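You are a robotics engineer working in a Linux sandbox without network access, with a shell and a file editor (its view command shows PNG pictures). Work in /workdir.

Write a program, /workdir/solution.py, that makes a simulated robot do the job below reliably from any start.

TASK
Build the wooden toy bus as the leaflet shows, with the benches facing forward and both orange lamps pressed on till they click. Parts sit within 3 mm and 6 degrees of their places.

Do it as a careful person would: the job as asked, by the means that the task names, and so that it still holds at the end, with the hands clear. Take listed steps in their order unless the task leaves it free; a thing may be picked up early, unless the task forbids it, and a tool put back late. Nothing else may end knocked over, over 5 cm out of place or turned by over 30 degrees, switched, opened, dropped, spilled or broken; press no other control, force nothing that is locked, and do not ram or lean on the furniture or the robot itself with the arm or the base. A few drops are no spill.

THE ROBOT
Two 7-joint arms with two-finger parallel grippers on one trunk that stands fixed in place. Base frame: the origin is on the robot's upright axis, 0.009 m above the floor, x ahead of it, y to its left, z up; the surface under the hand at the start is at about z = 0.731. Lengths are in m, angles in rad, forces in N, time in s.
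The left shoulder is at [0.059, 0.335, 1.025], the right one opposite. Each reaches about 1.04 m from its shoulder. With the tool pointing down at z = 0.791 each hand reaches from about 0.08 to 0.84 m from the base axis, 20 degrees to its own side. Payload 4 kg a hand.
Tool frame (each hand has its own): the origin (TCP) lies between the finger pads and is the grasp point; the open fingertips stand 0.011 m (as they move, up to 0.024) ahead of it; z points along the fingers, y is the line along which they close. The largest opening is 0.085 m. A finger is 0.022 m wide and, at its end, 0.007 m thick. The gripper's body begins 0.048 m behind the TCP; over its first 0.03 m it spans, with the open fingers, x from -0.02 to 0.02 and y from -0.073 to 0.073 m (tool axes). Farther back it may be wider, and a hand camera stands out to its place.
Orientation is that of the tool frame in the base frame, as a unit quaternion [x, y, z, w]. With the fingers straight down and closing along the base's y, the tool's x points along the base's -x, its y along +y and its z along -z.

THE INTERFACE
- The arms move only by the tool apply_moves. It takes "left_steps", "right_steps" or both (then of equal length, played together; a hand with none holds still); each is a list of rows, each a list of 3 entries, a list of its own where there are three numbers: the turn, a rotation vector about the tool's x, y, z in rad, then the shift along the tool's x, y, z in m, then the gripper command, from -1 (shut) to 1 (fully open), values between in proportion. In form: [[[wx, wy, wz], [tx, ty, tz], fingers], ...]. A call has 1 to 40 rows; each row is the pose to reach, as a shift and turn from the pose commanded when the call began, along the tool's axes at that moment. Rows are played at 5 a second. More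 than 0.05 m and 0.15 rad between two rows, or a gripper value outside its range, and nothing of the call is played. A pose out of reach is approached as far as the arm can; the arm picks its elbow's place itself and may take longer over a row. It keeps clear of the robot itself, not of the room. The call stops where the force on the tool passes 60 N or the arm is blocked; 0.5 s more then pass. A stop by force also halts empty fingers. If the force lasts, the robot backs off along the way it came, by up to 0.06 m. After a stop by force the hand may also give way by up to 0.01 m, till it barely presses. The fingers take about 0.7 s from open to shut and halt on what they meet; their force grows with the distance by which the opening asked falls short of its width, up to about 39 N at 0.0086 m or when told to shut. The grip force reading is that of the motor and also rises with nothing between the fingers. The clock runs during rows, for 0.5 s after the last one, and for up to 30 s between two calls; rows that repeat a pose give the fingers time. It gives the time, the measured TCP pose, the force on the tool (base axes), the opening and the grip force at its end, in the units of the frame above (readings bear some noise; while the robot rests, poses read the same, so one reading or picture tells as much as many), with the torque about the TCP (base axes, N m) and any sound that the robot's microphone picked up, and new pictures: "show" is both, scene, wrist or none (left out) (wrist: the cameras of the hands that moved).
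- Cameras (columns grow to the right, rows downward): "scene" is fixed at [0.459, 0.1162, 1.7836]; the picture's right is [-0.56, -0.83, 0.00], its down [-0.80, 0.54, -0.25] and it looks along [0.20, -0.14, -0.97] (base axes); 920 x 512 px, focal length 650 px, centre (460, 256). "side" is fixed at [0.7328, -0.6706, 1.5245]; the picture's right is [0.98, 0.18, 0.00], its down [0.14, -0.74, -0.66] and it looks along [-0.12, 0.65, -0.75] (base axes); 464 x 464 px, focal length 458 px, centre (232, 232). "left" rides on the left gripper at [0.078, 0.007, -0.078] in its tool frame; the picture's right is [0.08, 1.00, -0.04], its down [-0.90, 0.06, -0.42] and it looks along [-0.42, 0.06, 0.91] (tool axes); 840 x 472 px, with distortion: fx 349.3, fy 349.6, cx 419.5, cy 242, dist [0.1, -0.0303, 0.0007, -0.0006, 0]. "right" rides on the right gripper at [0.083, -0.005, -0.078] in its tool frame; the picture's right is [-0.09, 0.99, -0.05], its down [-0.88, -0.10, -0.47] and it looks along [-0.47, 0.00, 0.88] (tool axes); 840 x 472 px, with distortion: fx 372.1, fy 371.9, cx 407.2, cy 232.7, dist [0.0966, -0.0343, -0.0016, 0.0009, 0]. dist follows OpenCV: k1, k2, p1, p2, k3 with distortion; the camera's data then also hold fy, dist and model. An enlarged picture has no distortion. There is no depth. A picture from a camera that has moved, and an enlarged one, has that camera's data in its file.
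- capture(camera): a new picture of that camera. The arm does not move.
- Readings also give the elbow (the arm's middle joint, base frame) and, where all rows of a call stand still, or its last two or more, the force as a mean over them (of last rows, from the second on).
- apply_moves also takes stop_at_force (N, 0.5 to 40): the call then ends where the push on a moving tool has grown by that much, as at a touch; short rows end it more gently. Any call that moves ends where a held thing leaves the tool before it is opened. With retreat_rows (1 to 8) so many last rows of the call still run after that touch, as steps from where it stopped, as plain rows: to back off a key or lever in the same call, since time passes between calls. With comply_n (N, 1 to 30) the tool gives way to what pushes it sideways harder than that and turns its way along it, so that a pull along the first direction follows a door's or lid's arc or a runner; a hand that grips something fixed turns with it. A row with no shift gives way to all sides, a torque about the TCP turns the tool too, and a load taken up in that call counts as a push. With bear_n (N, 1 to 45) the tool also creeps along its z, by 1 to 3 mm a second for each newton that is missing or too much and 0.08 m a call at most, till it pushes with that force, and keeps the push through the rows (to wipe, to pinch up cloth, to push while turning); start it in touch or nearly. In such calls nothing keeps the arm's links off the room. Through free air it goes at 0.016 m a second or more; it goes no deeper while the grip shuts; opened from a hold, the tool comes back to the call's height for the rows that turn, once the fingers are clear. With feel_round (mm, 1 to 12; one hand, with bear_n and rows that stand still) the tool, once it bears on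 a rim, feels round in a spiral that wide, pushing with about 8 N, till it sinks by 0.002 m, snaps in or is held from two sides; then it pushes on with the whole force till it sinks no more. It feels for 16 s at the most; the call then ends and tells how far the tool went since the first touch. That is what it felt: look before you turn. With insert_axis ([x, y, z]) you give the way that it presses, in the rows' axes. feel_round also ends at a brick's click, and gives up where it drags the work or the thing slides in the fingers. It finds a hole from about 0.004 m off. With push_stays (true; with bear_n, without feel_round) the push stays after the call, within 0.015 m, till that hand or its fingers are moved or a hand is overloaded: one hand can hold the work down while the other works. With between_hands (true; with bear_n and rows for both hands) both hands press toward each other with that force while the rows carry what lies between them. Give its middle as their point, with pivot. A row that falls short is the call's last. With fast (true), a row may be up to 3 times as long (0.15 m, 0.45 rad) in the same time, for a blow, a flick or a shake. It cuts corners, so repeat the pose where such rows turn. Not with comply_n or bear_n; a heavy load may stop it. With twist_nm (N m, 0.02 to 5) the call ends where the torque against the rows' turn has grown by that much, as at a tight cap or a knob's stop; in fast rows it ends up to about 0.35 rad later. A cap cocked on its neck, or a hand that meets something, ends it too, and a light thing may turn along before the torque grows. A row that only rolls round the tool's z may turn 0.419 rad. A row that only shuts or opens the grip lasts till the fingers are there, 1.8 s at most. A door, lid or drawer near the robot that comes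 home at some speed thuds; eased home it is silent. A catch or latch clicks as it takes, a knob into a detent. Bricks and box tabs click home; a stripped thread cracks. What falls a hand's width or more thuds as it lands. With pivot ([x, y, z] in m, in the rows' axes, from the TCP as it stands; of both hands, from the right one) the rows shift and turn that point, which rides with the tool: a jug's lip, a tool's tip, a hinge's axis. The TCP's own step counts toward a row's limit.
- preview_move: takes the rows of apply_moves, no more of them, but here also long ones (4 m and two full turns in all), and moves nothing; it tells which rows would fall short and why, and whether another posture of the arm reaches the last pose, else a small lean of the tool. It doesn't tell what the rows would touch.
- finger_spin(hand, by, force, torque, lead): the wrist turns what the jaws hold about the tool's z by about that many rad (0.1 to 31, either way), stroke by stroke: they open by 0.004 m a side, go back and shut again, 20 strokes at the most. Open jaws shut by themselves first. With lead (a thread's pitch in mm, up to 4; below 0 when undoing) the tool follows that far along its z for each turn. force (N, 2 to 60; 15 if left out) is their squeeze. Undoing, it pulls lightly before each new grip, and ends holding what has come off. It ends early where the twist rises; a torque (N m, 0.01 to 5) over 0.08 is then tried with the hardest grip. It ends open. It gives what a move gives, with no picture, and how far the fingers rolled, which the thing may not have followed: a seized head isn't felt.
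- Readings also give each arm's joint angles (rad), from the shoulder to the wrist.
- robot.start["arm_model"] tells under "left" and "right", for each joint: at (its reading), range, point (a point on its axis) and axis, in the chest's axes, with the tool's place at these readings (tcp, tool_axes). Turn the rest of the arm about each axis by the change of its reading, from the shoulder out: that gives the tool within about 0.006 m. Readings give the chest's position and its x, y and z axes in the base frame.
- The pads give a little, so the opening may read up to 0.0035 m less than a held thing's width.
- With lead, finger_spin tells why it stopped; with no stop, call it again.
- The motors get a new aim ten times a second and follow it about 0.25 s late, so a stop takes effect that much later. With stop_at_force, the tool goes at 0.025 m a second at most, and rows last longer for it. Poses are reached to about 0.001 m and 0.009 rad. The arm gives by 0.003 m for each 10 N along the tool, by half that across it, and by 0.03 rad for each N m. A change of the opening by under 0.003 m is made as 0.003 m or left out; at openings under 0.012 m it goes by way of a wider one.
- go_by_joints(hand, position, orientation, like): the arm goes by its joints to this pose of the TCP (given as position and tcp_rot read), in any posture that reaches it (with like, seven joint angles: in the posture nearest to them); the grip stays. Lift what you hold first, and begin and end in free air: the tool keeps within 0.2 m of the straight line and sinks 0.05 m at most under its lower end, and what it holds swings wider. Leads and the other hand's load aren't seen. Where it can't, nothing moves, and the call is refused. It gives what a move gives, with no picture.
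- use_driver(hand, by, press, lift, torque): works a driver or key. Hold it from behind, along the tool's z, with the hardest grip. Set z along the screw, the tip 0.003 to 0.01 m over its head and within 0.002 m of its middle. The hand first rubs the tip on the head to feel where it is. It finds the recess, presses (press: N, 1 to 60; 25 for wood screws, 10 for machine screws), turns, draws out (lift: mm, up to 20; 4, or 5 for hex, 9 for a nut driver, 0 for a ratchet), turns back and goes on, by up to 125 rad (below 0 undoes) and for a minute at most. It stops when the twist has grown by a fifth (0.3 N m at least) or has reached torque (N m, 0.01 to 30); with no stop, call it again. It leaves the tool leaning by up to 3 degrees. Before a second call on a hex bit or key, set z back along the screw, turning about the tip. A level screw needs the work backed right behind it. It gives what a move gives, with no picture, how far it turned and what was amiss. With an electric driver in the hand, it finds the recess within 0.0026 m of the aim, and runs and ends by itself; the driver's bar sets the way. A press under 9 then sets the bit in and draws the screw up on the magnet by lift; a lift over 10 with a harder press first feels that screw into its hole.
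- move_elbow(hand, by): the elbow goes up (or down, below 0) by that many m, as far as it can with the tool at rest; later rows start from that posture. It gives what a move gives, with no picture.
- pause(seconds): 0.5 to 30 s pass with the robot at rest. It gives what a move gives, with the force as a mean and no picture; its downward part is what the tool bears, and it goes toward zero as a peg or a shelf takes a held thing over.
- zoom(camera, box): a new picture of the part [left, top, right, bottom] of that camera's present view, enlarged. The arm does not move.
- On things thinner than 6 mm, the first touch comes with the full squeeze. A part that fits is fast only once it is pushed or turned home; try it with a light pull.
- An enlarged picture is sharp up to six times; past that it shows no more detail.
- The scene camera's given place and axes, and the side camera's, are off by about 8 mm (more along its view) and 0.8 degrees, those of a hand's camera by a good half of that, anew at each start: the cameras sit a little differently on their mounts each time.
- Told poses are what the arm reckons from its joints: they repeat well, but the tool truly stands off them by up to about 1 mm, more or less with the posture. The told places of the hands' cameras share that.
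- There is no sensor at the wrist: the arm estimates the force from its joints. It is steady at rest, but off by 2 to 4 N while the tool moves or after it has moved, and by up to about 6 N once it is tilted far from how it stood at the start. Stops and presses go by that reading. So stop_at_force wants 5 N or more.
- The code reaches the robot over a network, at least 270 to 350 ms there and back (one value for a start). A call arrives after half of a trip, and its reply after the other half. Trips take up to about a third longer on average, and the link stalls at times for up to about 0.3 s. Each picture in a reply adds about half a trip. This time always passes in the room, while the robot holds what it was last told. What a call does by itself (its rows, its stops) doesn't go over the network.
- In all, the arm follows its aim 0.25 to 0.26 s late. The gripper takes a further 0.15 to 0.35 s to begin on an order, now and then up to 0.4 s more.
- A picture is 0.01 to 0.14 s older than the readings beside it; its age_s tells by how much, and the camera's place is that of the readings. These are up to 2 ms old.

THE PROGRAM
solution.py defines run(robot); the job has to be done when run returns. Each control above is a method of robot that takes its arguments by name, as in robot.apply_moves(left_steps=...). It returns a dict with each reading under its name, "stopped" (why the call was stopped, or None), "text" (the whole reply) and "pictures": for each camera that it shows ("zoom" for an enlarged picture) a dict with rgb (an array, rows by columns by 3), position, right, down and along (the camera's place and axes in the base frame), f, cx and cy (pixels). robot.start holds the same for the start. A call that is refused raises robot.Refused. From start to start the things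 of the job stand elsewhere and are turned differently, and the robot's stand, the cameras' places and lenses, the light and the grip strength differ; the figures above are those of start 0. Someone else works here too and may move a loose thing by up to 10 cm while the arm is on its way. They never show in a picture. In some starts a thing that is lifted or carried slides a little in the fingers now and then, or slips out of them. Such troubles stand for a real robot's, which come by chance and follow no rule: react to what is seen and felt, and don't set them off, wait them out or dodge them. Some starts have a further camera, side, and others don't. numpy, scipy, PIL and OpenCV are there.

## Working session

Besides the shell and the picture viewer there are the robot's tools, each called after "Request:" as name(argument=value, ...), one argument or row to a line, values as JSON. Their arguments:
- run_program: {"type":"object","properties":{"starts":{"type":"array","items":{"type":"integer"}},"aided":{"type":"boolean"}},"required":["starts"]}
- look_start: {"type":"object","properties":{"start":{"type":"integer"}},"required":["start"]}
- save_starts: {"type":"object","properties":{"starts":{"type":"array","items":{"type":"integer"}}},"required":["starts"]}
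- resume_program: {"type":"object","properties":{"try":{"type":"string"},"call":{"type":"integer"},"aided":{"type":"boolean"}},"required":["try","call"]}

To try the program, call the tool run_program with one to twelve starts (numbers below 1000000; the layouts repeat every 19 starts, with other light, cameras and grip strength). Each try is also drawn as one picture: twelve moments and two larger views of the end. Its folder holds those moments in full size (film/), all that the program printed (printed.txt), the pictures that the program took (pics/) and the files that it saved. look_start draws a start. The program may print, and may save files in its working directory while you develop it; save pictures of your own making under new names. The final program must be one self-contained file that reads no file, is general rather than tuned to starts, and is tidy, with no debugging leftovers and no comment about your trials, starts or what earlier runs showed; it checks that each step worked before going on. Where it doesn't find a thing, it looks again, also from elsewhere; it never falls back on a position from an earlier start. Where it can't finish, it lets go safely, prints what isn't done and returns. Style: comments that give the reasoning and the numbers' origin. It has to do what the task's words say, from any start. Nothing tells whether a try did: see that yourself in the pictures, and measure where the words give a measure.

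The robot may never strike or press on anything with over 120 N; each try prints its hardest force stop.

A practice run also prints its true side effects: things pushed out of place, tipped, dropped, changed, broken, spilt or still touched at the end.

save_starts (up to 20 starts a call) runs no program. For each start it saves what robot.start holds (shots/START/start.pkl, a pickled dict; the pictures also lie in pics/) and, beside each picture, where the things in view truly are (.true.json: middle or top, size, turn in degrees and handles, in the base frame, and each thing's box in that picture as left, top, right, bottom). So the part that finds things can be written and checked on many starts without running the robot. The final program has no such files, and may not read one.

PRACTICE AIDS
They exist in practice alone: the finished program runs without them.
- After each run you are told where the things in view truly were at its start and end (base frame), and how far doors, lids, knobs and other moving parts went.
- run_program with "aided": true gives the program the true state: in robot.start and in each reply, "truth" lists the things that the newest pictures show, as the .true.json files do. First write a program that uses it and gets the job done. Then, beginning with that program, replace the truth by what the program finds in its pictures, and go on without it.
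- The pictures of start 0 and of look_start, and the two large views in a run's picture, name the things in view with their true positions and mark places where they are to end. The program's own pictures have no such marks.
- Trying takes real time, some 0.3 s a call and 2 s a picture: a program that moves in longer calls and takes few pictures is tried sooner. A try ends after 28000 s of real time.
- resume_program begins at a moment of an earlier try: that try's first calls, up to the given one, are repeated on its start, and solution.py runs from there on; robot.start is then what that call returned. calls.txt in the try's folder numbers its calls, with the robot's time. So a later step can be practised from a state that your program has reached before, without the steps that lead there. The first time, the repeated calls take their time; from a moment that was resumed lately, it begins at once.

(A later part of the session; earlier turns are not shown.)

```bash
cd /workdir && cat src/30_vision.py
```

```text
# ---------------------------------------------------------------------------
# Seeing: colours tell roughly where a thing is, its edges tell exactly.
# ---------------------------------------------------------------------------

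# Hue and its tolerance in degrees, then the ranges of saturation and of brightness.
# They are wide, because glare pales the paint and the hand shades it.
PAINTS = {
    "red": (2, 17, 0.35, 1, 0.15, 1),
    "orange": (25, 13, 0.55, 1, 0.3, 1),
    "yellow": (46, 14, 0.4, 1, 0.3, 1),
    "green": (130, 30, 0.22, 1, 0.1, 1),
    "blue": (220, 25, 0.3, 1, 0.1, 1),
    "brown": (25, 25, 0.2, 1, 0.1, 0.7),
    "straw": (40, 16, 0.25, 0.65, 0.3, 1),
    "wood": (32, 22, 0.25, 0.65, 0.3, 1),
    "silver": (0, 360, 0, 0.16, 0.28, 1),
    "white": (0, 360, 0, 0.15, 0.45, 1),
    "black": (0, 360, 0, 1, 0, 0.25),
}

# How a thing may differ from a guess, as standard deviations of shift and turn.
SNUG = np.diag([0.5 * MM, 0.5 * MM, 0.5 * MM, 0.01, 0.01, 0.01])
STANDING = np.diag([0.01, 0.01, 0.7 * MM, 0.003, 0.003, 0.2])
FLOATING = np.diag([0.02, 0.02, 0.03, 0.01, 0.01, 0.2])
ASKEW = np.diag([0.005, 0.005, MM, 0.04, 0.04, 0.06])
TUMBLED = np.diag([0.01, 0.01, 0.01, 0.3, 0.3, 0.3])
# A true pose agrees with a picture by 0.6 to 0.9, a wrong thing seldom by over 0.45.
SURE, LIKELY, FAINT = 0.62, 0.45, 0.35


class View:
    """A picture without distortion, its camera's pose, and the bodies that blind it."""

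    def __init__(self, rgb, pose, focal, centre, blinds=()):
        self.rgb, self.pose, self.focal, self.centre = rgb, pose, focal, centre
        self.blinds = list(blinds)
        self.size = np.array(rgb.shape[1::-1])
        self.layers = {}

    @property
    def eye(self):
        return self.pose[:3, 3]

    def project(self, points):
        seen = (points - self.eye) @ self.pose[:3, :3]
        return self.centre + self.focal * seen[..., :2] / np.maximum(seen[..., 2:], 1e-3)

    def on_level(self, pixels, z):
        rays = np.insert((pixels - self.centre) / self.focal, 2, 1, axis=-1) @ self.pose[:3, :3].T
        return self.eye + rays * (z - self.eye[2]) / np.minimum(rays[..., 2:], -1e-3)

    def shows(self, points):
        pixels = self.project(points)
        return ((pixels >= 3) & (pixels < self.size - 3)).all(axis=-1)

    def grain(self, point):
        """The size of a pixel at that point."""
        return length(point - self.eye) / self.focal

    def sample(self, image, points):
        pixels = self.project(points).astype(np.float32)
        if not pixels.size:
            return np.zeros(pixels.shape[:-1] + image.shape[2:])
        values = cv2.remap(image, pixels.reshape(len(pixels), -1, 2), None, cv2.INTER_LINEAR,
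                           borderMode=cv2.BORDER_REPLICATE)
        return values.reshape(pixels.shape[:-1] + image.shape[2:])

    def lab(self, blur=1):
        level = int(np.clip(round(np.log2(blur)), 0, 3))
        if level not in self.layers:
            lab = cv2.cvtColor(self.rgb, cv2.COLOR_RGB2Lab)
            self.layers[level] = cv2.GaussianBlur(lab, (0, 0), 0.7 * 2 ** level)
        return self.layers[level]

    def paint(self, colour):
        """How much each pixel looks like that paint, from 0 to 1."""
        if colour not in self.layers:
            hue, tolerance, pale, rich, dark, bright = PAINTS[colour]
            h, s, v = cv2.split(cv2.cvtColor(cv2.blur(self.rgb, (3, 3)), cv2.COLOR_RGB2HSV))
            misses = ((np.abs((h - hue + 180) % 360 - 180) - tolerance) / 8 + 0.5,
                      np.maximum(pale - s, s - rich) / 0.08, np.maximum(dark - v, v - bright) / 0.15)
            self.layers[colour] = np.prod(np.clip(1 - np.array(misses), 0, 1), axis=0)
        return self.layers[colour]

    def close_up(self, point, cell, cells):
        """The view turned to the point, with pixels of the size cell there, and which are real."""
        along = unit(point - self.eye)
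        right = unit(np.cross(self.pose[:3, 1], along))
        pose = frame(np.column_stack([right, np.cross(along, right), along]), self.eye)
        steps = cell * np.arange(-cells, cells + 1)
        grid = point + steps[:, None] * right + steps[:, None, None] * pose[:3, 1]
        smooth = cv2.blur(self.rgb, (int(cell / self.grain(point)) | 1,) * 2)
        return View(self.sample(smooth, grid), pose, length(point - self.eye) / cell,
                    np.array([cells, cells])), self.shows(grid)

    def screens(self, body, others):
        return [other for other in (*others, *self.blinds) if other.may_hide(body, self.eye)]

    def edges(self, body, others, blinded=True):
        screens = self.screens(body, others) if blinded else []
        points, across, weights = body.edges_from(self.eye, screens)
        inside = self.shows(points)
        return points[inside], across[inside], weights[inside]

    def extent(self, bodies, others):
        """How many of the bodies' edge points the picture shows."""
        return sum(len(self.edges(body, others)[0]) for body in bodies)

    def skin(self, body, others):
        points, colours = body.skin_from(self.eye, self.screens(body, others))
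        inside = self.shows(points)
        return points[inside], colours[inside]

    def edge_offsets(self, points, across, reach):
        """How far across each edge point the picture has its edge, and how clear that is."""
        if not len(points):
            return np.zeros(0), np.zeros(0)
        grain = self.grain(points.mean(axis=0))
        step = max(0.7 * grain, reach / 8)
        count = max(3, round(reach / step))
        offsets = step * np.arange(-count - 2, count + 3)
        lines = points[:, None] + offsets[:, None] * across[:, None]
        profile = self.sample(self.lab(step / grain), lines)
        contrast = length(profile[:, 2:] - profile[:, :-2])
        before, here, after = contrast[:, :-2], contrast[:, 1:-1], contrast[:, 2:]
        # A parabola through each peak places it between the samples.
        offsets = offsets[2:-2] + step * (after - before) / np.maximum(
            2 * (2 * here - before - after), 1e-6)
        # The cameras' grain stays under 2 units of Lab.
        strength = ((here > before) & (here >= after) & (here > 2)) * here / (here + 8)
        best = np.arange(len(points)), np.argmax(
            strength * np.exp(-(offsets / (count * step)) ** 2), axis=1)
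        return offsets[best] * (strength[best] > 0), strength[best]


def edge_rates(points, across, centre):
    """How far a twist about the centre moves each edge point across its edge."""
    return np.hstack([across, np.cross(points - centre, across)])


def robust_step(rates, offsets, weights, state, reach):
    """A Gauss-Newton step that discounts stray edges.

    The unknowns count in their own standard deviations, and state is where they stand.
    An edge point is trusted to 1 mm only, as its neighbours share its error.
    """
    step = np.zeros(len(state))
    for tolerance in reach * np.array([1, 0.5, 0.3, 0.25, 0.25, 0.25]):
        trust = weights / (1 + ((offsets - rates @ step) / tolerance) ** 2) / MM ** 2
        step = np.linalg.solve(rates.T @ (rates * trust[:, None]) + np.eye(len(state)),
                               rates.T @ (trust * offsets) - state)
    return step


def fit(bodies, views, others, freedom, reach):
    """Move the bodies as one till their edges lie on those of the pictures.

    The columns of freedom are the twists that they may make, one standard deviation each.
    """
    state = np.zeros(6)
    centre = bodies[0].middle
    while reach > 0.7 * MM:
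        rows = []
        for view, body in itertools.product(views, bodies):
            points, across, weights = view.edges(body, [*others, *bodies])
            offsets, strength = view.edge_offsets(points, across, reach)
            rows.append((edge_rates(points, across, centre) @ freedom, offsets, weights * strength))
        step = robust_step(*map(np.concatenate, zip(*rows)), state, reach)
        state += step
        bodies = moved(bodies, about(centre, freedom @ step))
        reach *= 0.7
    return bodies


def edge_agreement(bodies, views, others):
    """The share of the bodies' edges that the pictures show where they should be."""
    rows = []
    for view, body in itertools.product(views, bodies):
        points, across, weights = view.edges(body, [*others, *bodies])
        tolerance = max(0.7 * MM, 0.9 * view.grain(body.middle))
        offsets, strength = view.edge_offsets(points, across, 2.5 * tolerance)
        rows.append((weights, np.minimum(2.5 * strength, 1) * np.exp(-(offsets / tolerance) ** 2)))
    weights, found = map(np.concatenate, zip(*rows))
    # A few points count for little. A hole that shows may be all that tells a part's underside.
    marks = found[weights == MARK]
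    return weights @ found / (weights.sum() + 5) + 0.1 * (marks - 0.5).sum() / (len(marks) + 5)


def agreement(bodies, views, others):
    """How well the pictures bear the bodies out, from 0 to 1, by edges and by colour."""
    likeness = [np.zeros(3)]
    for view, body in itertools.product(views, bodies):
        points, colours = view.skin(body, [*others, *bodies])
        likeness += [view.sample(view.paint(colour), points[colours == colour])
                     for colour in set(colours)]
    return edge_agreement(bodies, views, others) * min(1.0, 0.25 + np.concatenate(likeness).mean())


def fit_in_hand(body, tool, view, others):
    """Fit a held part. The pads let it slide along the tool's x and z, and swivel about its y."""
    axes, pinch = tool[:3, :3], apply(tool, 0.014 * Z)
    ways = np.kron(np.eye(2), axes)
    ways[:3, 3:] = np.cross(axes.T, body.middle - pinch).T
    # One camera judges distance to 2 mm at best, while the fingers take a part within 0.5 mm.
    # So a part is believed to sit as it was taken, unless another pose is clearly better.
    found = fit([body], [view], others, ways * (*[0.5 * MM] * 3, 0.01, 0.02, 0.01), 3 * MM)
    results = [(edge_agreement(found, [view], others) + 0.1, found[0])]
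    for sag, swivel in itertools.product((0, 0.006, 0.012, -0.006), (0, 0.15, -0.15, 0.35, -0.35)):
        if max(results, key=first)[0] > 0.88:
            break
        guess = moved([body], about(pinch, np.concatenate([sag * axes[:, 2], swivel * axes[:, 1]])))
        found = fit(guess, [view], others, ways * (3 * MM, 0.5 * MM, 3 * MM, 0.01, 0.08, 0.01), 5 * MM)
        results.append((edge_agreement(found, [view], others), found[0]))
    return max(results, key=first)[1]


def search(bodies, view, others, reach, angles, fineness=22):
    """Slide and turn the bodies on their level; gives (score, bodies) for each angle."""
    centre, radius = bodies[0].middle, bodies[0].radius
    cell = max(radius / fineness, 0.8 * MM)
    span = int(reach / cell) + 1
    cells = int(max(length(body.middle - centre) + body.radius for body in bodies) / cell) + span + 4
    patch, real = view.close_up(centre, cell, cells)
    # One layer for the edges of each of eight directions, and one for each paint.
    down, right = np.gradient(patch.lab(), axis=(0, 1))
    slopes = np.array([length(np.cos(a) * right + np.sin(a) * down) for a in np.pi * np.arange(8) / 8])
    steepest = slopes.max(axis=0) + 1e-6
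    colours = sorted({colour for body in bodies for colour in body.shape.skin_colours})
    layers = np.array([*((slopes / steepest) ** 6 * steepest / (steepest + 4)),
                       *map(patch.paint, colours)], np.float32)
    layers[:, ~real] = 0.2  # Beyond the picture, nothing speaks for or against.
    windows = np.lib.stride_tricks.sliding_window_view(layers, (2 * span + 1,) * 2, axis=(1, 2))

    def total(layer, points, weights):
        column, row = np.clip(np.round(patch.project(points)).astype(int) - span, 0, 2 * (cells - span)).T
        return np.tensordot(weights / (weights.sum() + 5), windows[layer, row, column], 1)

    results = []
    for angle in angles:
        trial = moved(bodies, spun(centre, angle))
        screens = [view.screens(body, [*others, *trial]) for body in trial]
        points, across, weights, skin, paints = map(np.concatenate, zip(*(
            body.edges_from(view.eye, screen) + body.skin_from(view.eye, screen)
            for body, screen in zip(trial, screens))))
        normal = patch.project(points + MM * across) - patch.project(points)
        direction = np.round(np.arctan2(normal[:, 1], normal[:, 0]) * 8 / np.pi).astype(int) % 8
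        score = total(direction, points, weights) + 0.4 * total(
            8 + np.searchsorted(colours, paints), skin, np.ones(len(skin)))
        row, column = np.unravel_index(score.argmax(), score.shape)
        place = patch.on_level(patch.centre + (column - span, row - span), centre[2])
        results.append((score.max(), moved(trial, frame(origin=place - centre))))
    return results


def best_fits(guesses, views, others, freedom, reach):
    """Each guess fitted, as (agreement, bodies), the best first."""
    fits = [fit(guess, views, others, freedom, reach) for guess in guesses]
    return sorted(((agreement(found, views, others), found) for found in fits), key=first, reverse=True)


def locate(bodies, view, others, freedom, reach):
    """The best pose within reach, in any heading, as (agreement, bodies).

    Benches, lamps, roof and chassis look nearly the same from both ends, so the best
    guess and its opposite are both fitted before they are compared.
    """
    results = search(bodies, view, others, reach, 2 * np.pi * np.arange(48) / 48)
    best = max(range(48), key=lambda i: results[i][0])
    opposite = max((i % 48 for i in range(best + 22, best + 27)), key=lambda i: results[i][0])
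    return best_fits([results[best][1], results[opposite][1]], [view], others, freedom,
                     max(3 * MM, bodies[0].radius / 12))[0]


def locate_askew(body, views, others):
    """The best pose near the body's at any angle, from several views, as (agreement, bodies)."""
    # The golden angle spreads directions evenly over a sphere.
    tilts = [tipped(rotation(2.4 * i * Z) @ (np.sqrt(1 - z * z), 0, z))
             for i, z in enumerate(np.linspace(-1, 1, 50))]
    reach, angles, guesses = max(3 * MM, body.radius / 6), np.arange(16) * np.pi / 8, []
    for view in views:
        rough = [result for tilt in tilts for result in
                 search([body.centred(body.middle, tilt)], view, [], 0.025, angles, fineness=10)]
        rough = [bodies for _, bodies in sorted(rough, key=first)[-25:]]
        # One view leaves the distance open; the others settle it.
        for _, (found,) in best_fits(rough, [view], [], TUMBLED, reach)[:3]:
            sight = unit(found.middle - view.eye)
            guesses.append(max(([found.centred(found.middle + step * MM * sight)] for step in range(-30, 31, 2)),
                               key=lambda trial: agreement(trial, views, [])))
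    _, (found,) = best_fits(guesses, views, others, TUMBLED, reach)[0]
    flips = [turn(angle * axis) for axis in found.pose[:3, :3].T for angle in np.pi * np.array([0.5, 1, 1.5])]
    return best_fits([[found.centred(found.middle, flip)] for flip in (np.eye(4), *flips)],
                     views, others, TUMBLED, reach)[0]


def blobs(view, body, others, on_top=False):
    """Places where the body's middle may be, by its colours alone, the likeliest first.

    It is sought beside the other bodies, or also on top of them where their colour differs.
    """
    _, colours = body.skin_from(body.middle + unit(X + Y + 4 * Z))
    own = collections.Counter(colours).most_common(1)[0][0]
    level = body.middle[2]
    size = 0.4 * body.radius / view.grain(view.on_level(view.size / 2, level))
    shrink = max(1.0, size / 3)
    lab = np.uint8(view.lab() + (0, 128, 128))
    # Green and silver are near the table's own colour: it counts how a spot stands out.
    around = cv2.medianBlur(lab, min(255, int(8 * size) | 1))
    contrast = np.minimum(length(lab - around.astype(np.float32)) / 8 + (size > 20), 1)
    for other in (*others, *view.blinds):
        for block in other.shape.blocks:
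            corners = other.world(block.corners)
            if (((corners - view.eye) @ view.pose[:3, 2]).min() > 0.01
                    and (not on_top or block.colour == own or other.shape is LEAFLET)):
                cv2.fillConvexPoly(contrast, cv2.convexHull(np.int32(view.project(corners))), 0)
    heap = 1.0
    for colour in set(colours):
        small = cv2.resize((0.1 + view.paint(colour)) * contrast, None, fx=1 / shrink,
                           fy=1 / shrink, interpolation=cv2.INTER_AREA)
        spot = (ndimage.gaussian_filter(small, size / shrink)
                - 0.8 * ndimage.gaussian_filter(small, 2.5 * size / shrink))
        heap = heap * np.maximum(spot, 0) ** np.mean(colours == colour)
    rows, columns = np.nonzero((heap == ndimage.maximum_filter(heap, 7)) & (heap > 0.005))
    order = np.argsort(-heap[rows, columns])
    return view.on_level((np.column_stack([columns, rows])[order] + 0.5) * shrink - 0.5, level)
```

```bash
cd /workdir && cat src/35_cameras.py src/40_arm.py
```

```text
class Camera:
    """A camera, with what has been learnt of its colour cast and of how it truly sits."""

    def __init__(self, robot, name, arm=None):
        self.robot, self.name, self.arm = robot, name, arm
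        self.first = robot.start["pictures"][name]
        self.carried = inverse(self.carrier()) @ camera_pose(self.first)
        self.mount = np.eye(4)
        # The told places are off by about 8 mm and 0.8 degrees, a hand's by a good half of that.
        self.doubt = np.repeat([0.008, 0.014], 3) * (0.6 if arm else 1)
        self.gain = np.ones(3)

    def carrier(self):
        return self.arm.pose if self.arm else np.eye(4)

    def balance(self, seen, true):
        self.gain *= unit(true) / unit(seen)

    def view_of(self, picture):
        arm = self.arm
        return View(np.clip(picture["rgb"] * self.gain / 255, 0, 1).astype(np.float32),
                    camera_pose(picture) @ self.mount, picture["f"],
                    np.array([picture["cx"], picture["cy"]]) - 0.5,
                    [hand(arm.pose, arm.width), *moved(arm.load, arm.pose)] if arm else [])

    def enlarge(self, low, high):
        box = [int(edge) for edge in (*low, *high)]
        return self.view_of(self.robot.zoom(camera=self.name, box=box)["pictures"]["zoom"])

    def shoot(self, points=None):
        """An enlarged picture of the points; of the whole field if none are given."""
        size = np.array(self.first["rgb"].shape[1::-1])
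        if points is None:
            return self.enlarge((0, 0), size)
        seen = apply(inverse(self.carrier() @ self.carried @ self.mount), points)
        pixels = np.clip(self.first["f"] * seen[:, :2] / np.maximum(seen[:, 2:], 0.01)
                         + (self.first["cx"], self.first["cy"]), 0, size)
        half = size / 2 * np.clip(1.15 * (np.ptp(pixels, axis=0) / size).max(), 0.25, 1)
        middle = np.clip((pixels.min(axis=0) + pixels.max(axis=0)) / 2, half, size - half)
        return self.enlarge(middle - half, middle + half)

    def overview(self):
        """The whole field, then its four overlapping quarters."""
        size = np.array(self.first["rgb"].shape[1::-1])
        return [self.shoot(), *(self.enlarge(size * corner, size * corner + size * 0.58)
                                for corner in itertools.product((0, 0.42), repeat=2))]


def calibrate(sightings):
    """Find the chassis' pose and size and the cameras' mounts, all at once.

    A sighting is a camera, its view and the chassis as found in that view alone.
    """
    cameras = list(dict.fromkeys(camera for camera, _, _ in sightings))
    last = sightings[-1][2]
    chassis = last.at(turn(heading(last.pose) * Z, last.pose[:3, 3]))
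    told = [view.pose @ inverse(camera.mount) for camera, view, _ in sightings]
    # Each view has a slack of its own, as the tool stands up to 1 mm off its told pose.
    # At first that takes up all by which the view disagrees with the last.
    slack = np.array([twist_between(view.pose, chassis.pose @ inverse(found.pose) @ view.pose)
                      for _, view, found in sightings])
    doubt = np.concatenate([[0.02, 0.02, 0.02, 0.001, 0.001, 0.1, 0.05],
                            *(camera.doubt for camera in cameras),
                            np.tile(np.repeat([0.5 * MM, 0.002], 3), len(sightings))])
    first_slack = 7 + 6 * len(cameras)
    total = np.concatenate([np.zeros(first_slack), slack.ravel()])
    for reach in MM * np.array([6, 6, 5, 4, 3, 2, 1.5, 1, 1, 1]):
        body = Body(CHASSIS, nudged(chassis.pose, total[:6]), chassis.scale + total[6])
        for camera, twist in zip(cameras, total[7:first_slack].reshape(-1, 6)):
            camera.mount = turn(twist[3:], twist[:3])
        rows = []
        for i, (camera, view, _) in enumerate(sightings):
            mount, own = 7 + 6 * cameras.index(camera), first_slack + 6 * i
            view.pose = nudged(told[i] @ camera.mount, total[own:own + 6])
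            points, across, weights = view.edges(body, [])
            offsets, strength = view.edge_offsets(points, across, reach)
            own_axes = np.kron(np.eye(2), view.pose[:3, :3])
            rates = np.zeros((len(points), len(doubt)))
            rates[:, :6] = edge_rates(points, across, body.pose[:3, 3])
            rates[:, 6] = ((points - body.pose[:3, 3]) * across).sum(axis=1)
            rates[:, own:own + 6] = -edge_rates(points, across, view.eye)
            rates[:, mount:mount + 6] = rates[:, own:own + 6] @ own_axes
            rows.append((rates * doubt, offsets, weights * strength))
            if camera.arm and reach < 4 * MM:
                # The open pads tie the camera to the fingers, whatever the arm's errors.
                fingers = Body(OPEN_PADS, view.pose @ inverse(camera.carried @ camera.mount))
                points, across, weights = view.edges(fingers, [], blinded=False)
                offsets, strength = view.edge_offsets(points, across, reach)
                rates = np.zeros((len(points), len(doubt)))
                rates[:, mount:mount + 6] = -edge_rates(points, across, view.eye) @ own_axes
                rows.append((rates * doubt, offsets, weights * strength))
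        total += doubt * robust_step(*map(np.concatenate, zip(*rows)), total / doubt, reach)
    return body


# ---------------------------------------------------------------------------
# The arms
# ---------------------------------------------------------------------------

WIDEST = 0.085
EMPTY = 0.004  # No part is thinner than 7 mm.
NEAREST = 0.25  # A wrist keeps this far ahead, as the robot's chest ends at x = 0.15.


class Arm:
    """One arm: its kinematics, its latest readings and its moves."""

    def __init__(self, robot, side):
        self.robot, self.side = robot, side
        start = robot.start
        model = start["arm_model"][side]
        chest = frame(np.array(start["chest axes"]).T, start["chest position"])
        self.reference = np.array(model["at"])
        self.limits = np.array(model["range"])
        self.limits[3, 0] = 0.2  # A straighter elbow adds under 4 mm of reach, and jerks.
        self.limits[5, 0] = 0.05  # A wrist bent backward comes round again only in a wide swing.
        self.points = apply(chest, np.array(model["point"]))
        self.axes = unit(np.array(model["axis"]) @ chest[:3, :3].T)
        self.tool = chest @ frame(np.array(model["tool_axes"]).T, model["tcp"])
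        self.shoulder = self.points[1]
        self.wrist = apply(inverse(self.tool), self.points[5])
        self.opening = WIDEST
        self.parked = False
        self.way_back = []
        self.load = []
        self.clicked = False
        self.read(start)
        self.aim, self.readings = self.pose, 1

    def read(self, reply):
        side = self.side
        self.reply = reply
        self.pose = frame(Rotation.from_quat(reply[side + "_tcp_rot"]).as_matrix(),
                          reply[side + "_position"])
        self.joints = np.array(reply[side + "_joint angles"])
        self.width = reply[side + "_grip_width"]
        self.clicked |= bool(re.search("heard:.*(snap|click)", reply["text"]))

    def forward(self, joints):
        """The tool's pose, and a point and the direction of each joint's axis."""
        spin, shift, points, axes = np.eye(3), np.zeros(3), [], []
        for point, axis, angle in zip(self.points, self.axes, joints - self.reference):
            points.append(spin @ point + shift)
            axes.append(spin @ axis)
            spin = spin @ rotation(axis * angle)
            shift = points[-1] - spin @ point
        return frame(spin, shift) @ self.tool, np.array(points), np.array(axes)

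    def slack(self, joints):
        return min((joints - self.limits[:, 0]).min(), (self.limits[:, 1] - joints).min())

    def stretch(self, pose):
        return length(apply(pose, self.wrist) - self.shoulder)

    def postures(self, pose):
        """Joint angles with the elbow up that reach the pose, the roomiest first."""
        upright, _, axes = self.forward(np.zeros(7))
        signs = np.sign(axes.sum(axis=1))  # Upright, the axes lie along z, y, z, y, z, y, z.
        wrist = apply(pose, self.wrist)
        bearing = np.arctan2(*(wrist - self.shoulder)[1::-1])
        found = []
        for swivel in (0, -0.5, 0.5, -1, 1):
            joints = np.array([signs[0] * bearing, 0.7, swivel, 1.3, 0, 0, 0])
            free = [0, 1, 3]
            for _ in range(9):
                tool, points, axes = self.forward(joints)
                miss = wrist - apply(tool, self.wrist)
                if length(miss) < 0.5 * MM:
                    break
                rates = np.cross(axes[free], points[5] - points[free]).T
                joints[free] += np.clip(np.linalg.lstsq(rates, miss, rcond=1e-3)[0], -0.6, 0.6)
            else:
                continue
            spin = upright[:3, :3] @ tool[:3, :3].T @ pose[:3, :3] @ upright[:3, :3].T
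            roll, bend = np.arctan2(spin[1, 2], spin[0, 2]), np.arccos(np.clip(spin[2, 2], -1, 1))
            last = heading(rotation(-bend * Y) @ rotation(-roll * Z) @ spin)
            found.append(np.concatenate([joints[:4], signs[4:] * (roll, bend, last)]))
        found = [joints for joints in found if self.slack(joints) > 0.1]
        return sorted(found, key=lambda q: 0.2 * abs(q[2]) + 0.1 * abs(q[4])
                      - min(self.slack(q), 0.6))

    def rehearse(self, joints, path):
        """The postures along a path, or None where it runs into a joint's end.

        Rows move the joints as little as they can, which the pseudo-inverse reproduces.
        """
        postures = []
        for pose in path:
            before = joints
            for _ in range(2):
                tool, points, axes = self.forward(joints)
                rates = np.vstack([np.cross(axes, tool[:3, 3] - points).T, axes.T])
                joints = joints + rates.T @ np.linalg.solve(
                    rates @ rates.T + 1e-5 * np.eye(6), twist_between(tool, pose))
            if self.slack(joints) < 0.06 or np.abs(joints - before).max() > 0.6:
                return None
            postures.append(joints)
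        return postures

    def play(self, path, **options):
        """Go through the poses; False where the robot stopped or fell short."""
        fingers = 2 * min(self.opening / WIDEST, 1) - 1
        for begin in range(0, len(path), 40):
            poses = path[begin:begin + 40]
            steps = [inverse(self.aim) @ pose for pose in poses]
            rows = [[rotation_vector(step).tolist(), step[:3, 3].tolist(), float(fingers)]
                    for step in steps]
            self.read(self.robot.apply_moves(**{self.side + "_steps": rows}, **options))
            if self.reply["stopped"] or "out of reach" in self.reply["text"]:
                self.aim, self.readings = self.pose, 0
                return False
            # Rows count from the commanded pose, which is not told. After a stop it is taken as
            # the mean of the readings since, as each of them is off by about 0.4 mm.
            self.readings += 1
            self.aim = nudged(poses[-1], twist_between(poses[-1], self.pose) / self.readings)
        return True

    def go(self, path):
        if not self.play(path):
            raise Setback(f"the {self.side} arm was stopped ({self.reply['stopped']})")

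    def bear_down(self, force):
        """Push down with that force for 1.5 s, giving way sideways so that nothing jams."""
        self.play([self.aim] * 8, bear_n=force, insert_axis=(-self.aim[2, :3]).tolist(), comply_n=2)
        self.aim, self.readings = self.pose, 0

    def set_opening(self, opening):
        self.opening = opening
        self.play([self.aim] * 3)

    def swing(self, pose, joints):
        """Go by joints; False where the robot finds no way."""
        try:
            self.read(self.robot.go_by_joints(
                hand=self.side, position=pose[:3, 3].tolist(), like=joints.tolist(),
                orientation=Rotation.from_matrix(pose[:3, :3]).as_quat().tolist()))
        except self.robot.Refused:
            return False
        if self.reply["stopped"]:
            self.aim, self.readings = self.pose, 0
            raise Setback(f"the {self.side} arm was stopped ({self.reply['stopped']})")
        self.aim, self.readings = pose, 20
        return True

    def rise(self):
        """Go back up the route on which the hand came down, slowly at first."""
        higher = [pose for pose in self.way_back if pose[2, 3] > self.aim[2, 3] + 5 * MM]
        if higher:
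            self.go(straight(self.aim, higher[0], 0.008) + higher[1:])
        self.way_back = []
```

```bash
cd /workdir && cat src/50_workplace.py
```

```text
# ---------------------------------------------------------------------------
# What is known of the workplace
# ---------------------------------------------------------------------------

def resized(body, eye, level):
    """The body that looks the same from the eye, but has its origin on that level."""
    ratio = (level - eye[2]) / (body.pose[2, 3] - eye[2])
    return Body(body.shape, frame(body.pose[:3, :3], eye + ratio * (body.pose[:3, 3] - eye)),
                ratio * body.scale)


def on(base, name, place):
    """The part of that name, at a place (mm) on the chassis or the rack."""
    return Body(PARTS[name].shape, frame(base.pose[:3, :3], base.world(np.array(place) * MM)), base.scale)


def overlaps(body, others):
    """Whether the body reaches into another by more than the errors of seeing allow."""
    return any(min(other.clearance(body.cloud()), body.clearance(other.cloud())) < -3.5 * MM
               for other in others if other.shape is not LEAFLET)


class Workplace:
    """The table and the things on it, as last seen."""

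    def __init__(self):
        self.table = 0.735  # The task gives this to about 1 cm; the hands' cameras then measure it.
        self.scale = 0.97
        self.outline = None
        self.things = {}
        self.riders = {"chassis": [], "rack": []}
        self.askew = set()
        self.held = None
        self.handled = set()
        self.last_seen = 0.6 * X

    def group(self, name):
        """The name, and those of the parts that move with it."""
        return [name, *self.riders.get(name, ())]

    def without(self, *names):
        return [body for name, body in self.things.items() if name not in names]

    def loose(self):
        """The parts that lie about; large and gaudy ones first, as they are surest to be found."""
        placed = [*self.riders["chassis"], *self.riders["rack"], self.held]
        return sorted((name for name in PARTS if name not in placed),
                      key=lambda name: ("green" in name, -PARTS[name].shape.radius))

    def lose(self, name):
        """Note that a part has left its place."""
        self.last_seen = self.things.pop(name).middle
        self.askew.discard(name)
        self.handled.add(name)
        self.riders["rack"] = [rider for rider in self.riders["rack"] if rider != name]

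    def freedom(self, name):
        return ASKEW if name in self.askew or name in self.riders["rack"] else STANDING

    def inland(self, point):
        """How far the point lies inside the table's edge."""
        return cv2.pointPolygonTest(self.outline, (float(point[0]), float(point[1])), True)

    def table_colour(self, views):
        """The table's colour in the pictures: it is most of the greener half of what lies ahead."""
        grid = np.array(list(itertools.product(np.arange(0.4, 0.9, 0.01), np.arange(-0.7, 0.7, 0.01), [self.table])))
        colours = unit(np.vstack([view.sample(view.rgb, grid[view.shows(grid)]) for view in views]) + 0.01)
        greenness = np.log(colours) @ (-1, 2, -1)
        return np.median(colours[greenness >= np.median(greenness)], axis=0)

    def find_table(self, view):
        """The table's outline. Its colour lies 0.1 from grey, whatever the camera's cast."""
        tint = unit(cv2.blur(view.rgb, (5, 5)) / self.table_colour([view]))
        green = ndimage.binary_opening(length(tint - unit(np.ones(3))) < 0.06, iterations=3)
        labels, _ = ndimage.label(ndimage.binary_closing(green, iterations=4))
        pixels = np.argwhere(labels == np.bincount(labels[labels > 0]).argmax())[::7, ::-1]
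        self.outline = cv2.convexHull(np.float32(view.on_level(pixels, self.table)[:, :2]))

    def hunt(self, bodies, views, others, freedom=STANDING, count=7):
        """Look for the bodies all over the first view; the others show parts of it larger."""
        lead = bodies[0]
        places = [place for place in blobs(views[0], lead, others) if self.inland(place) > 0]
        best = 0.0, bodies
        for place in places[:count]:
            rim = place + 1.2 * lead.radius * np.array([X, -X, Y, -Y])
            view = max(views, key=lambda view: (view.shows(rim).sum(), view.focal))
            trial = moved(bodies, frame(origin=place - lead.middle))
            score, found = locate(trial, view, others, freedom, 0.6 * lead.radius)
            if (score > best[0] and view.shows(found[0].corners()).mean() > 0.6
                    and not overlaps(found[0], others)):
                best = score, found
            if best[0] > SURE + 0.1:
                break
        return best

    def find_chassis(self, view):
        """A first guess from the scene camera alone, or None."""
        level = self.table + self.scale * DECK_HEIGHT
        guess = Body(CHASSIS, frame(origin=level * Z), self.scale)
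        score, (chassis,) = self.hunt([guess], [view], [], FLOATING)
        return resized(chassis, view.eye, level) if score > LIKELY else None

    def find_leaflet(self, view):
        """The tent card is where fine print is densest. It comes in sizes of its own."""
        light = view.lab()[..., 0]
        ink = np.float32(light < 0.75 * ndimage.grey_closing(light, 7)) * (
            ndimage.maximum_filter(light, 9) > np.percentile(light, 60))
        guess = Body(LEAFLET, frame(origin=self.table * Z))
        density = ndimage.gaussian_filter(ink, 0.07 / view.grain(self.things["chassis"].middle))
        places = view.on_level(np.indices(view.size).T, guess.middle[2]).reshape(-1, 3)
        behind = places[:, 0] > self.things["chassis"].middle[0] + 0.15
        place = places[np.argmax(density.ravel() * behind)]
        pose = shifted(guess.pose, place - guess.middle)
        others, found = self.without("leaflet"), []
        for scale in np.geomspace(0.9, 1.35, 8):
            bodies = [Body(LEAFLET, pose, scale)]
            for reach, angles in ((0.18, np.linspace(-1, 1, 21)), (0.08, np.linspace(-0.2, 0.2, 9))):
                _, bodies = max(search(bodies, view, others, reach, angles), key=first)
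            bodies = fit(bodies, [view], others, FLOATING, 0.025)
            found.append((agreement(bodies, [view], others), bodies[0]))
        score, leaflet = max(found, key=first)
        self.things["leaflet"] = resized(leaflet, view.eye, self.table)
        return score

    def find_rack(self, views):
        if "rack" in self.things:
            self.follow("rack", views[:1])
            return
        rack = Body(RACK, frame(origin=self.table * Z), self.scale)
        parts = [on(rack, name, place) for name, place in RACK_PLACES.items()]
        score, bodies = self.hunt([rack, *parts], views, self.without(*RACK_PLACES))
        if score > LIKELY:
            self.riders["rack"] = list(RACK_PLACES)
            self.things.update(zip(self.group("rack"), bodies))

    def find_part(self, name, views):
        """Look for a loose part: where it was, then anywhere on the table, on any side.

        It is taken to be where it was until it is clearly seen elsewhere. Gives the agreement.
        """
        part, others = PARTS[name], self.without(name)
        best, known = 0.0, self.things.get(name)
        if known is None and name in RACK_PLACES and "rack" in self.things:
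            known = on(self.things["rack"], name, RACK_PLACES[name])
        if known:
            found = fit([known], views[-4:], others, self.freedom(name), 6 * MM)
            best = agreement(found, views[-4:], others)
            if best > LIKELY:
                best, self.things[name] = best + 0.1, found[0]
        for rest in part.rests:
            if best > SURE:
                break
            score, found = self.hunt([part.lying(rest, self.table, self.scale)], views, others)
            if score > max(best, LIKELY + 0.1 * (name in self.things)):
                best, self.things[name] = score, found[0]
                self.askew.discard(name)
        return best

    def suspects(self, name, view):
        """Spots of the part's colour, each where its line of sight meets a thing or the table."""
        part, others = PARTS[name], self.without(name)
        surfaces = cKDTree(np.vstack([body.cloud() for body in others]))
        levels = self.table + np.arange(0.2, 0.01, -0.005)[:, None]
        for place in blobs(view, part.lying(part.rests[0], self.table, self.scale), others, on_top=True):
            if self.inland(place) > 0:
                line = view.on_level(view.project(place), levels)
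                yield next(iter(line[surfaces.query(line)[0] < 0.01]), line[-1])

    def examine(self, name, spot, views):
        """Look for a part at the spot: flat on the table, else at any angle on other things."""
        part = PARTS[name]
        others = [body for body in self.without(name) if length(body.middle - spot) < body.radius + 0.15]
        guesses = [locate([self.lying_at(part, rest, spot)], view, others, STANDING, 0.03)[1]
                   for rest in part.rests for view in views]
        results = [best_fits(guesses, views, others, STANDING, 3 * MM)[0]]
        if results[0][0] < SURE + 0.1:
            score, found = locate_askew(guesses[0][0].centred(spot), views, others)
            results.append((score - 0.06, found))
        score, (found,) = best = max(results, key=first)
        if score < LIKELY or overlaps(found, others):
            return False
        self.things[name] = found
        (self.askew.discard if best is results[0] else self.askew.add)(name)
        return True

    def lying_at(self, part, rest, spot):
        body = part.lying(rest, self.table, self.scale)
        return body.at(shifted(body.pose, (*spot[:2], 0)))

    def settle(self, name, view):
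        """Refit a part that does not lie flat. In the rack's slots, parts lean by up to 5 degrees."""
        body = self.things[name]
        across, along, _ = body.pose[:3, :3].T
        foot = body.world(body.shape.corners[:, 2].min() * Z)
        guesses = [moved([body], about(foot, np.concatenate([shift * across, lean * along])))
                   for shift in (0, 0.006, -0.006) for lean in (0, 0.08, -0.08)]
        return best_fits(guesses, [view], self.without(name), ASKEW, 4 * MM)[0]

    def watch(self, wanted, view):
        """Note what has been moved within 0.15 m of where a hand's camera looks."""
        centre = view.on_level(view.centre, self.table)
        if wanted in self.riders["rack"]:
            self.follow("rack", [view], reach=8 * MM)
            for name in self.riders["rack"]:
                score, (found,) = self.settle(name, view)
                if score > SURE:
                    self.things[name] = found
        for name in self.loose():
            body = self.things.get(name)
            if (name != wanted and body and length(body.middle - centre) < 0.15
                    and view.extent([body], self.without(name)) > 0.7 * len(body.edges_from(view.eye)[0])):
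                self.find_part(name, [view])

    def confirm(self, name, view):
        """Settle from close by how a part lies; False if it is not there."""
        body, part, others = self.things[name], PARTS[name], self.without(name)
        if self.freedom(name) is ASKEW:
            score, found = self.settle(name, view)
        else:
            score, found = locate([body], view, others, STANDING, 0.012)
            for rest in part.rests if score < 0.8 or name in self.handled else ():
                guess = [self.lying_at(part, rest, body.middle)]
                score, found = max((score, found), locate(guess, view, others, STANDING, 0.015), key=first)
        self.things[name] = found[0]
        if score < LIKELY:
            self.lose(name)
        return score >= LIKELY

    def seated(self, name, views):
        """Whether the part is seen in its seat, well within the 3 mm and 6 degrees asked for."""
        seat, others = self.seat(name), self.without(name)
        snug, free = (fit([seat], views, others, *leeway) for leeway in ((SNUG, 2 * MM), (TUMBLED / 3, 6 * MM)))
        found, = max(snug, free, key=lambda pose: edge_agreement(pose, views, others) + 0.1 * (pose is snug))
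        like = PARTS[name].nearest_alike(seat.pose, found.pose)
        right = length(found.middle - seat.middle) < 2.3 * MM and length(twist_between(like, found.pose)[3:]) < 0.08
        self.things[name] = seat if right else found
        self.askew.add(name)
        if edge_agreement([found], views, others) < LIKELY:
            self.lose(name)
            return False
        return right

    def seat(self, name):
        return on(self.things["chassis"], name, SEATS[name])

    def move(self, name, old, new):
        """Move a thing and its riders as one of them has moved, from one pose to the other."""
        motion = about(old[:3, 3], twist_between(old, new))
        for member in self.group(name):
            self.things[member], = moved([self.things[member]], motion)

    def follow(self, name, views, members=None, reach=4 * MM):
        """Refine a thing's pose from the pictures; if it is not there, look around for it.

        Only the given members of its group are looked at. Gives the agreement.
        """
        members = members or self.group(name)
        bodies, others = [self.things[member] for member in members], self.without(*members)
        found = fit(bodies, views, others, STANDING, reach)
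        score = agreement(found, views[-1:], others)
        results = [(score, found, bodies)]
        bodies, others = [self.things[member] for member in self.group(name)], self.without(*self.group(name))
        if score < SURE:
            score, found = locate(bodies, views[-1], others, STANDING, min(0.11, 1.5 * bodies[0].radius))
            results.append((score - 0.05, found, bodies))
        if max(results, key=first)[0] < LIKELY:
            results.append((*self.hunt(bodies, views[-1:], others, count=3), bodies))
        score, found, bodies = max(results, key=first)
        if score >= LIKELY:
            self.move(name, bodies[0].pose, found[0].pose)
        return score
```

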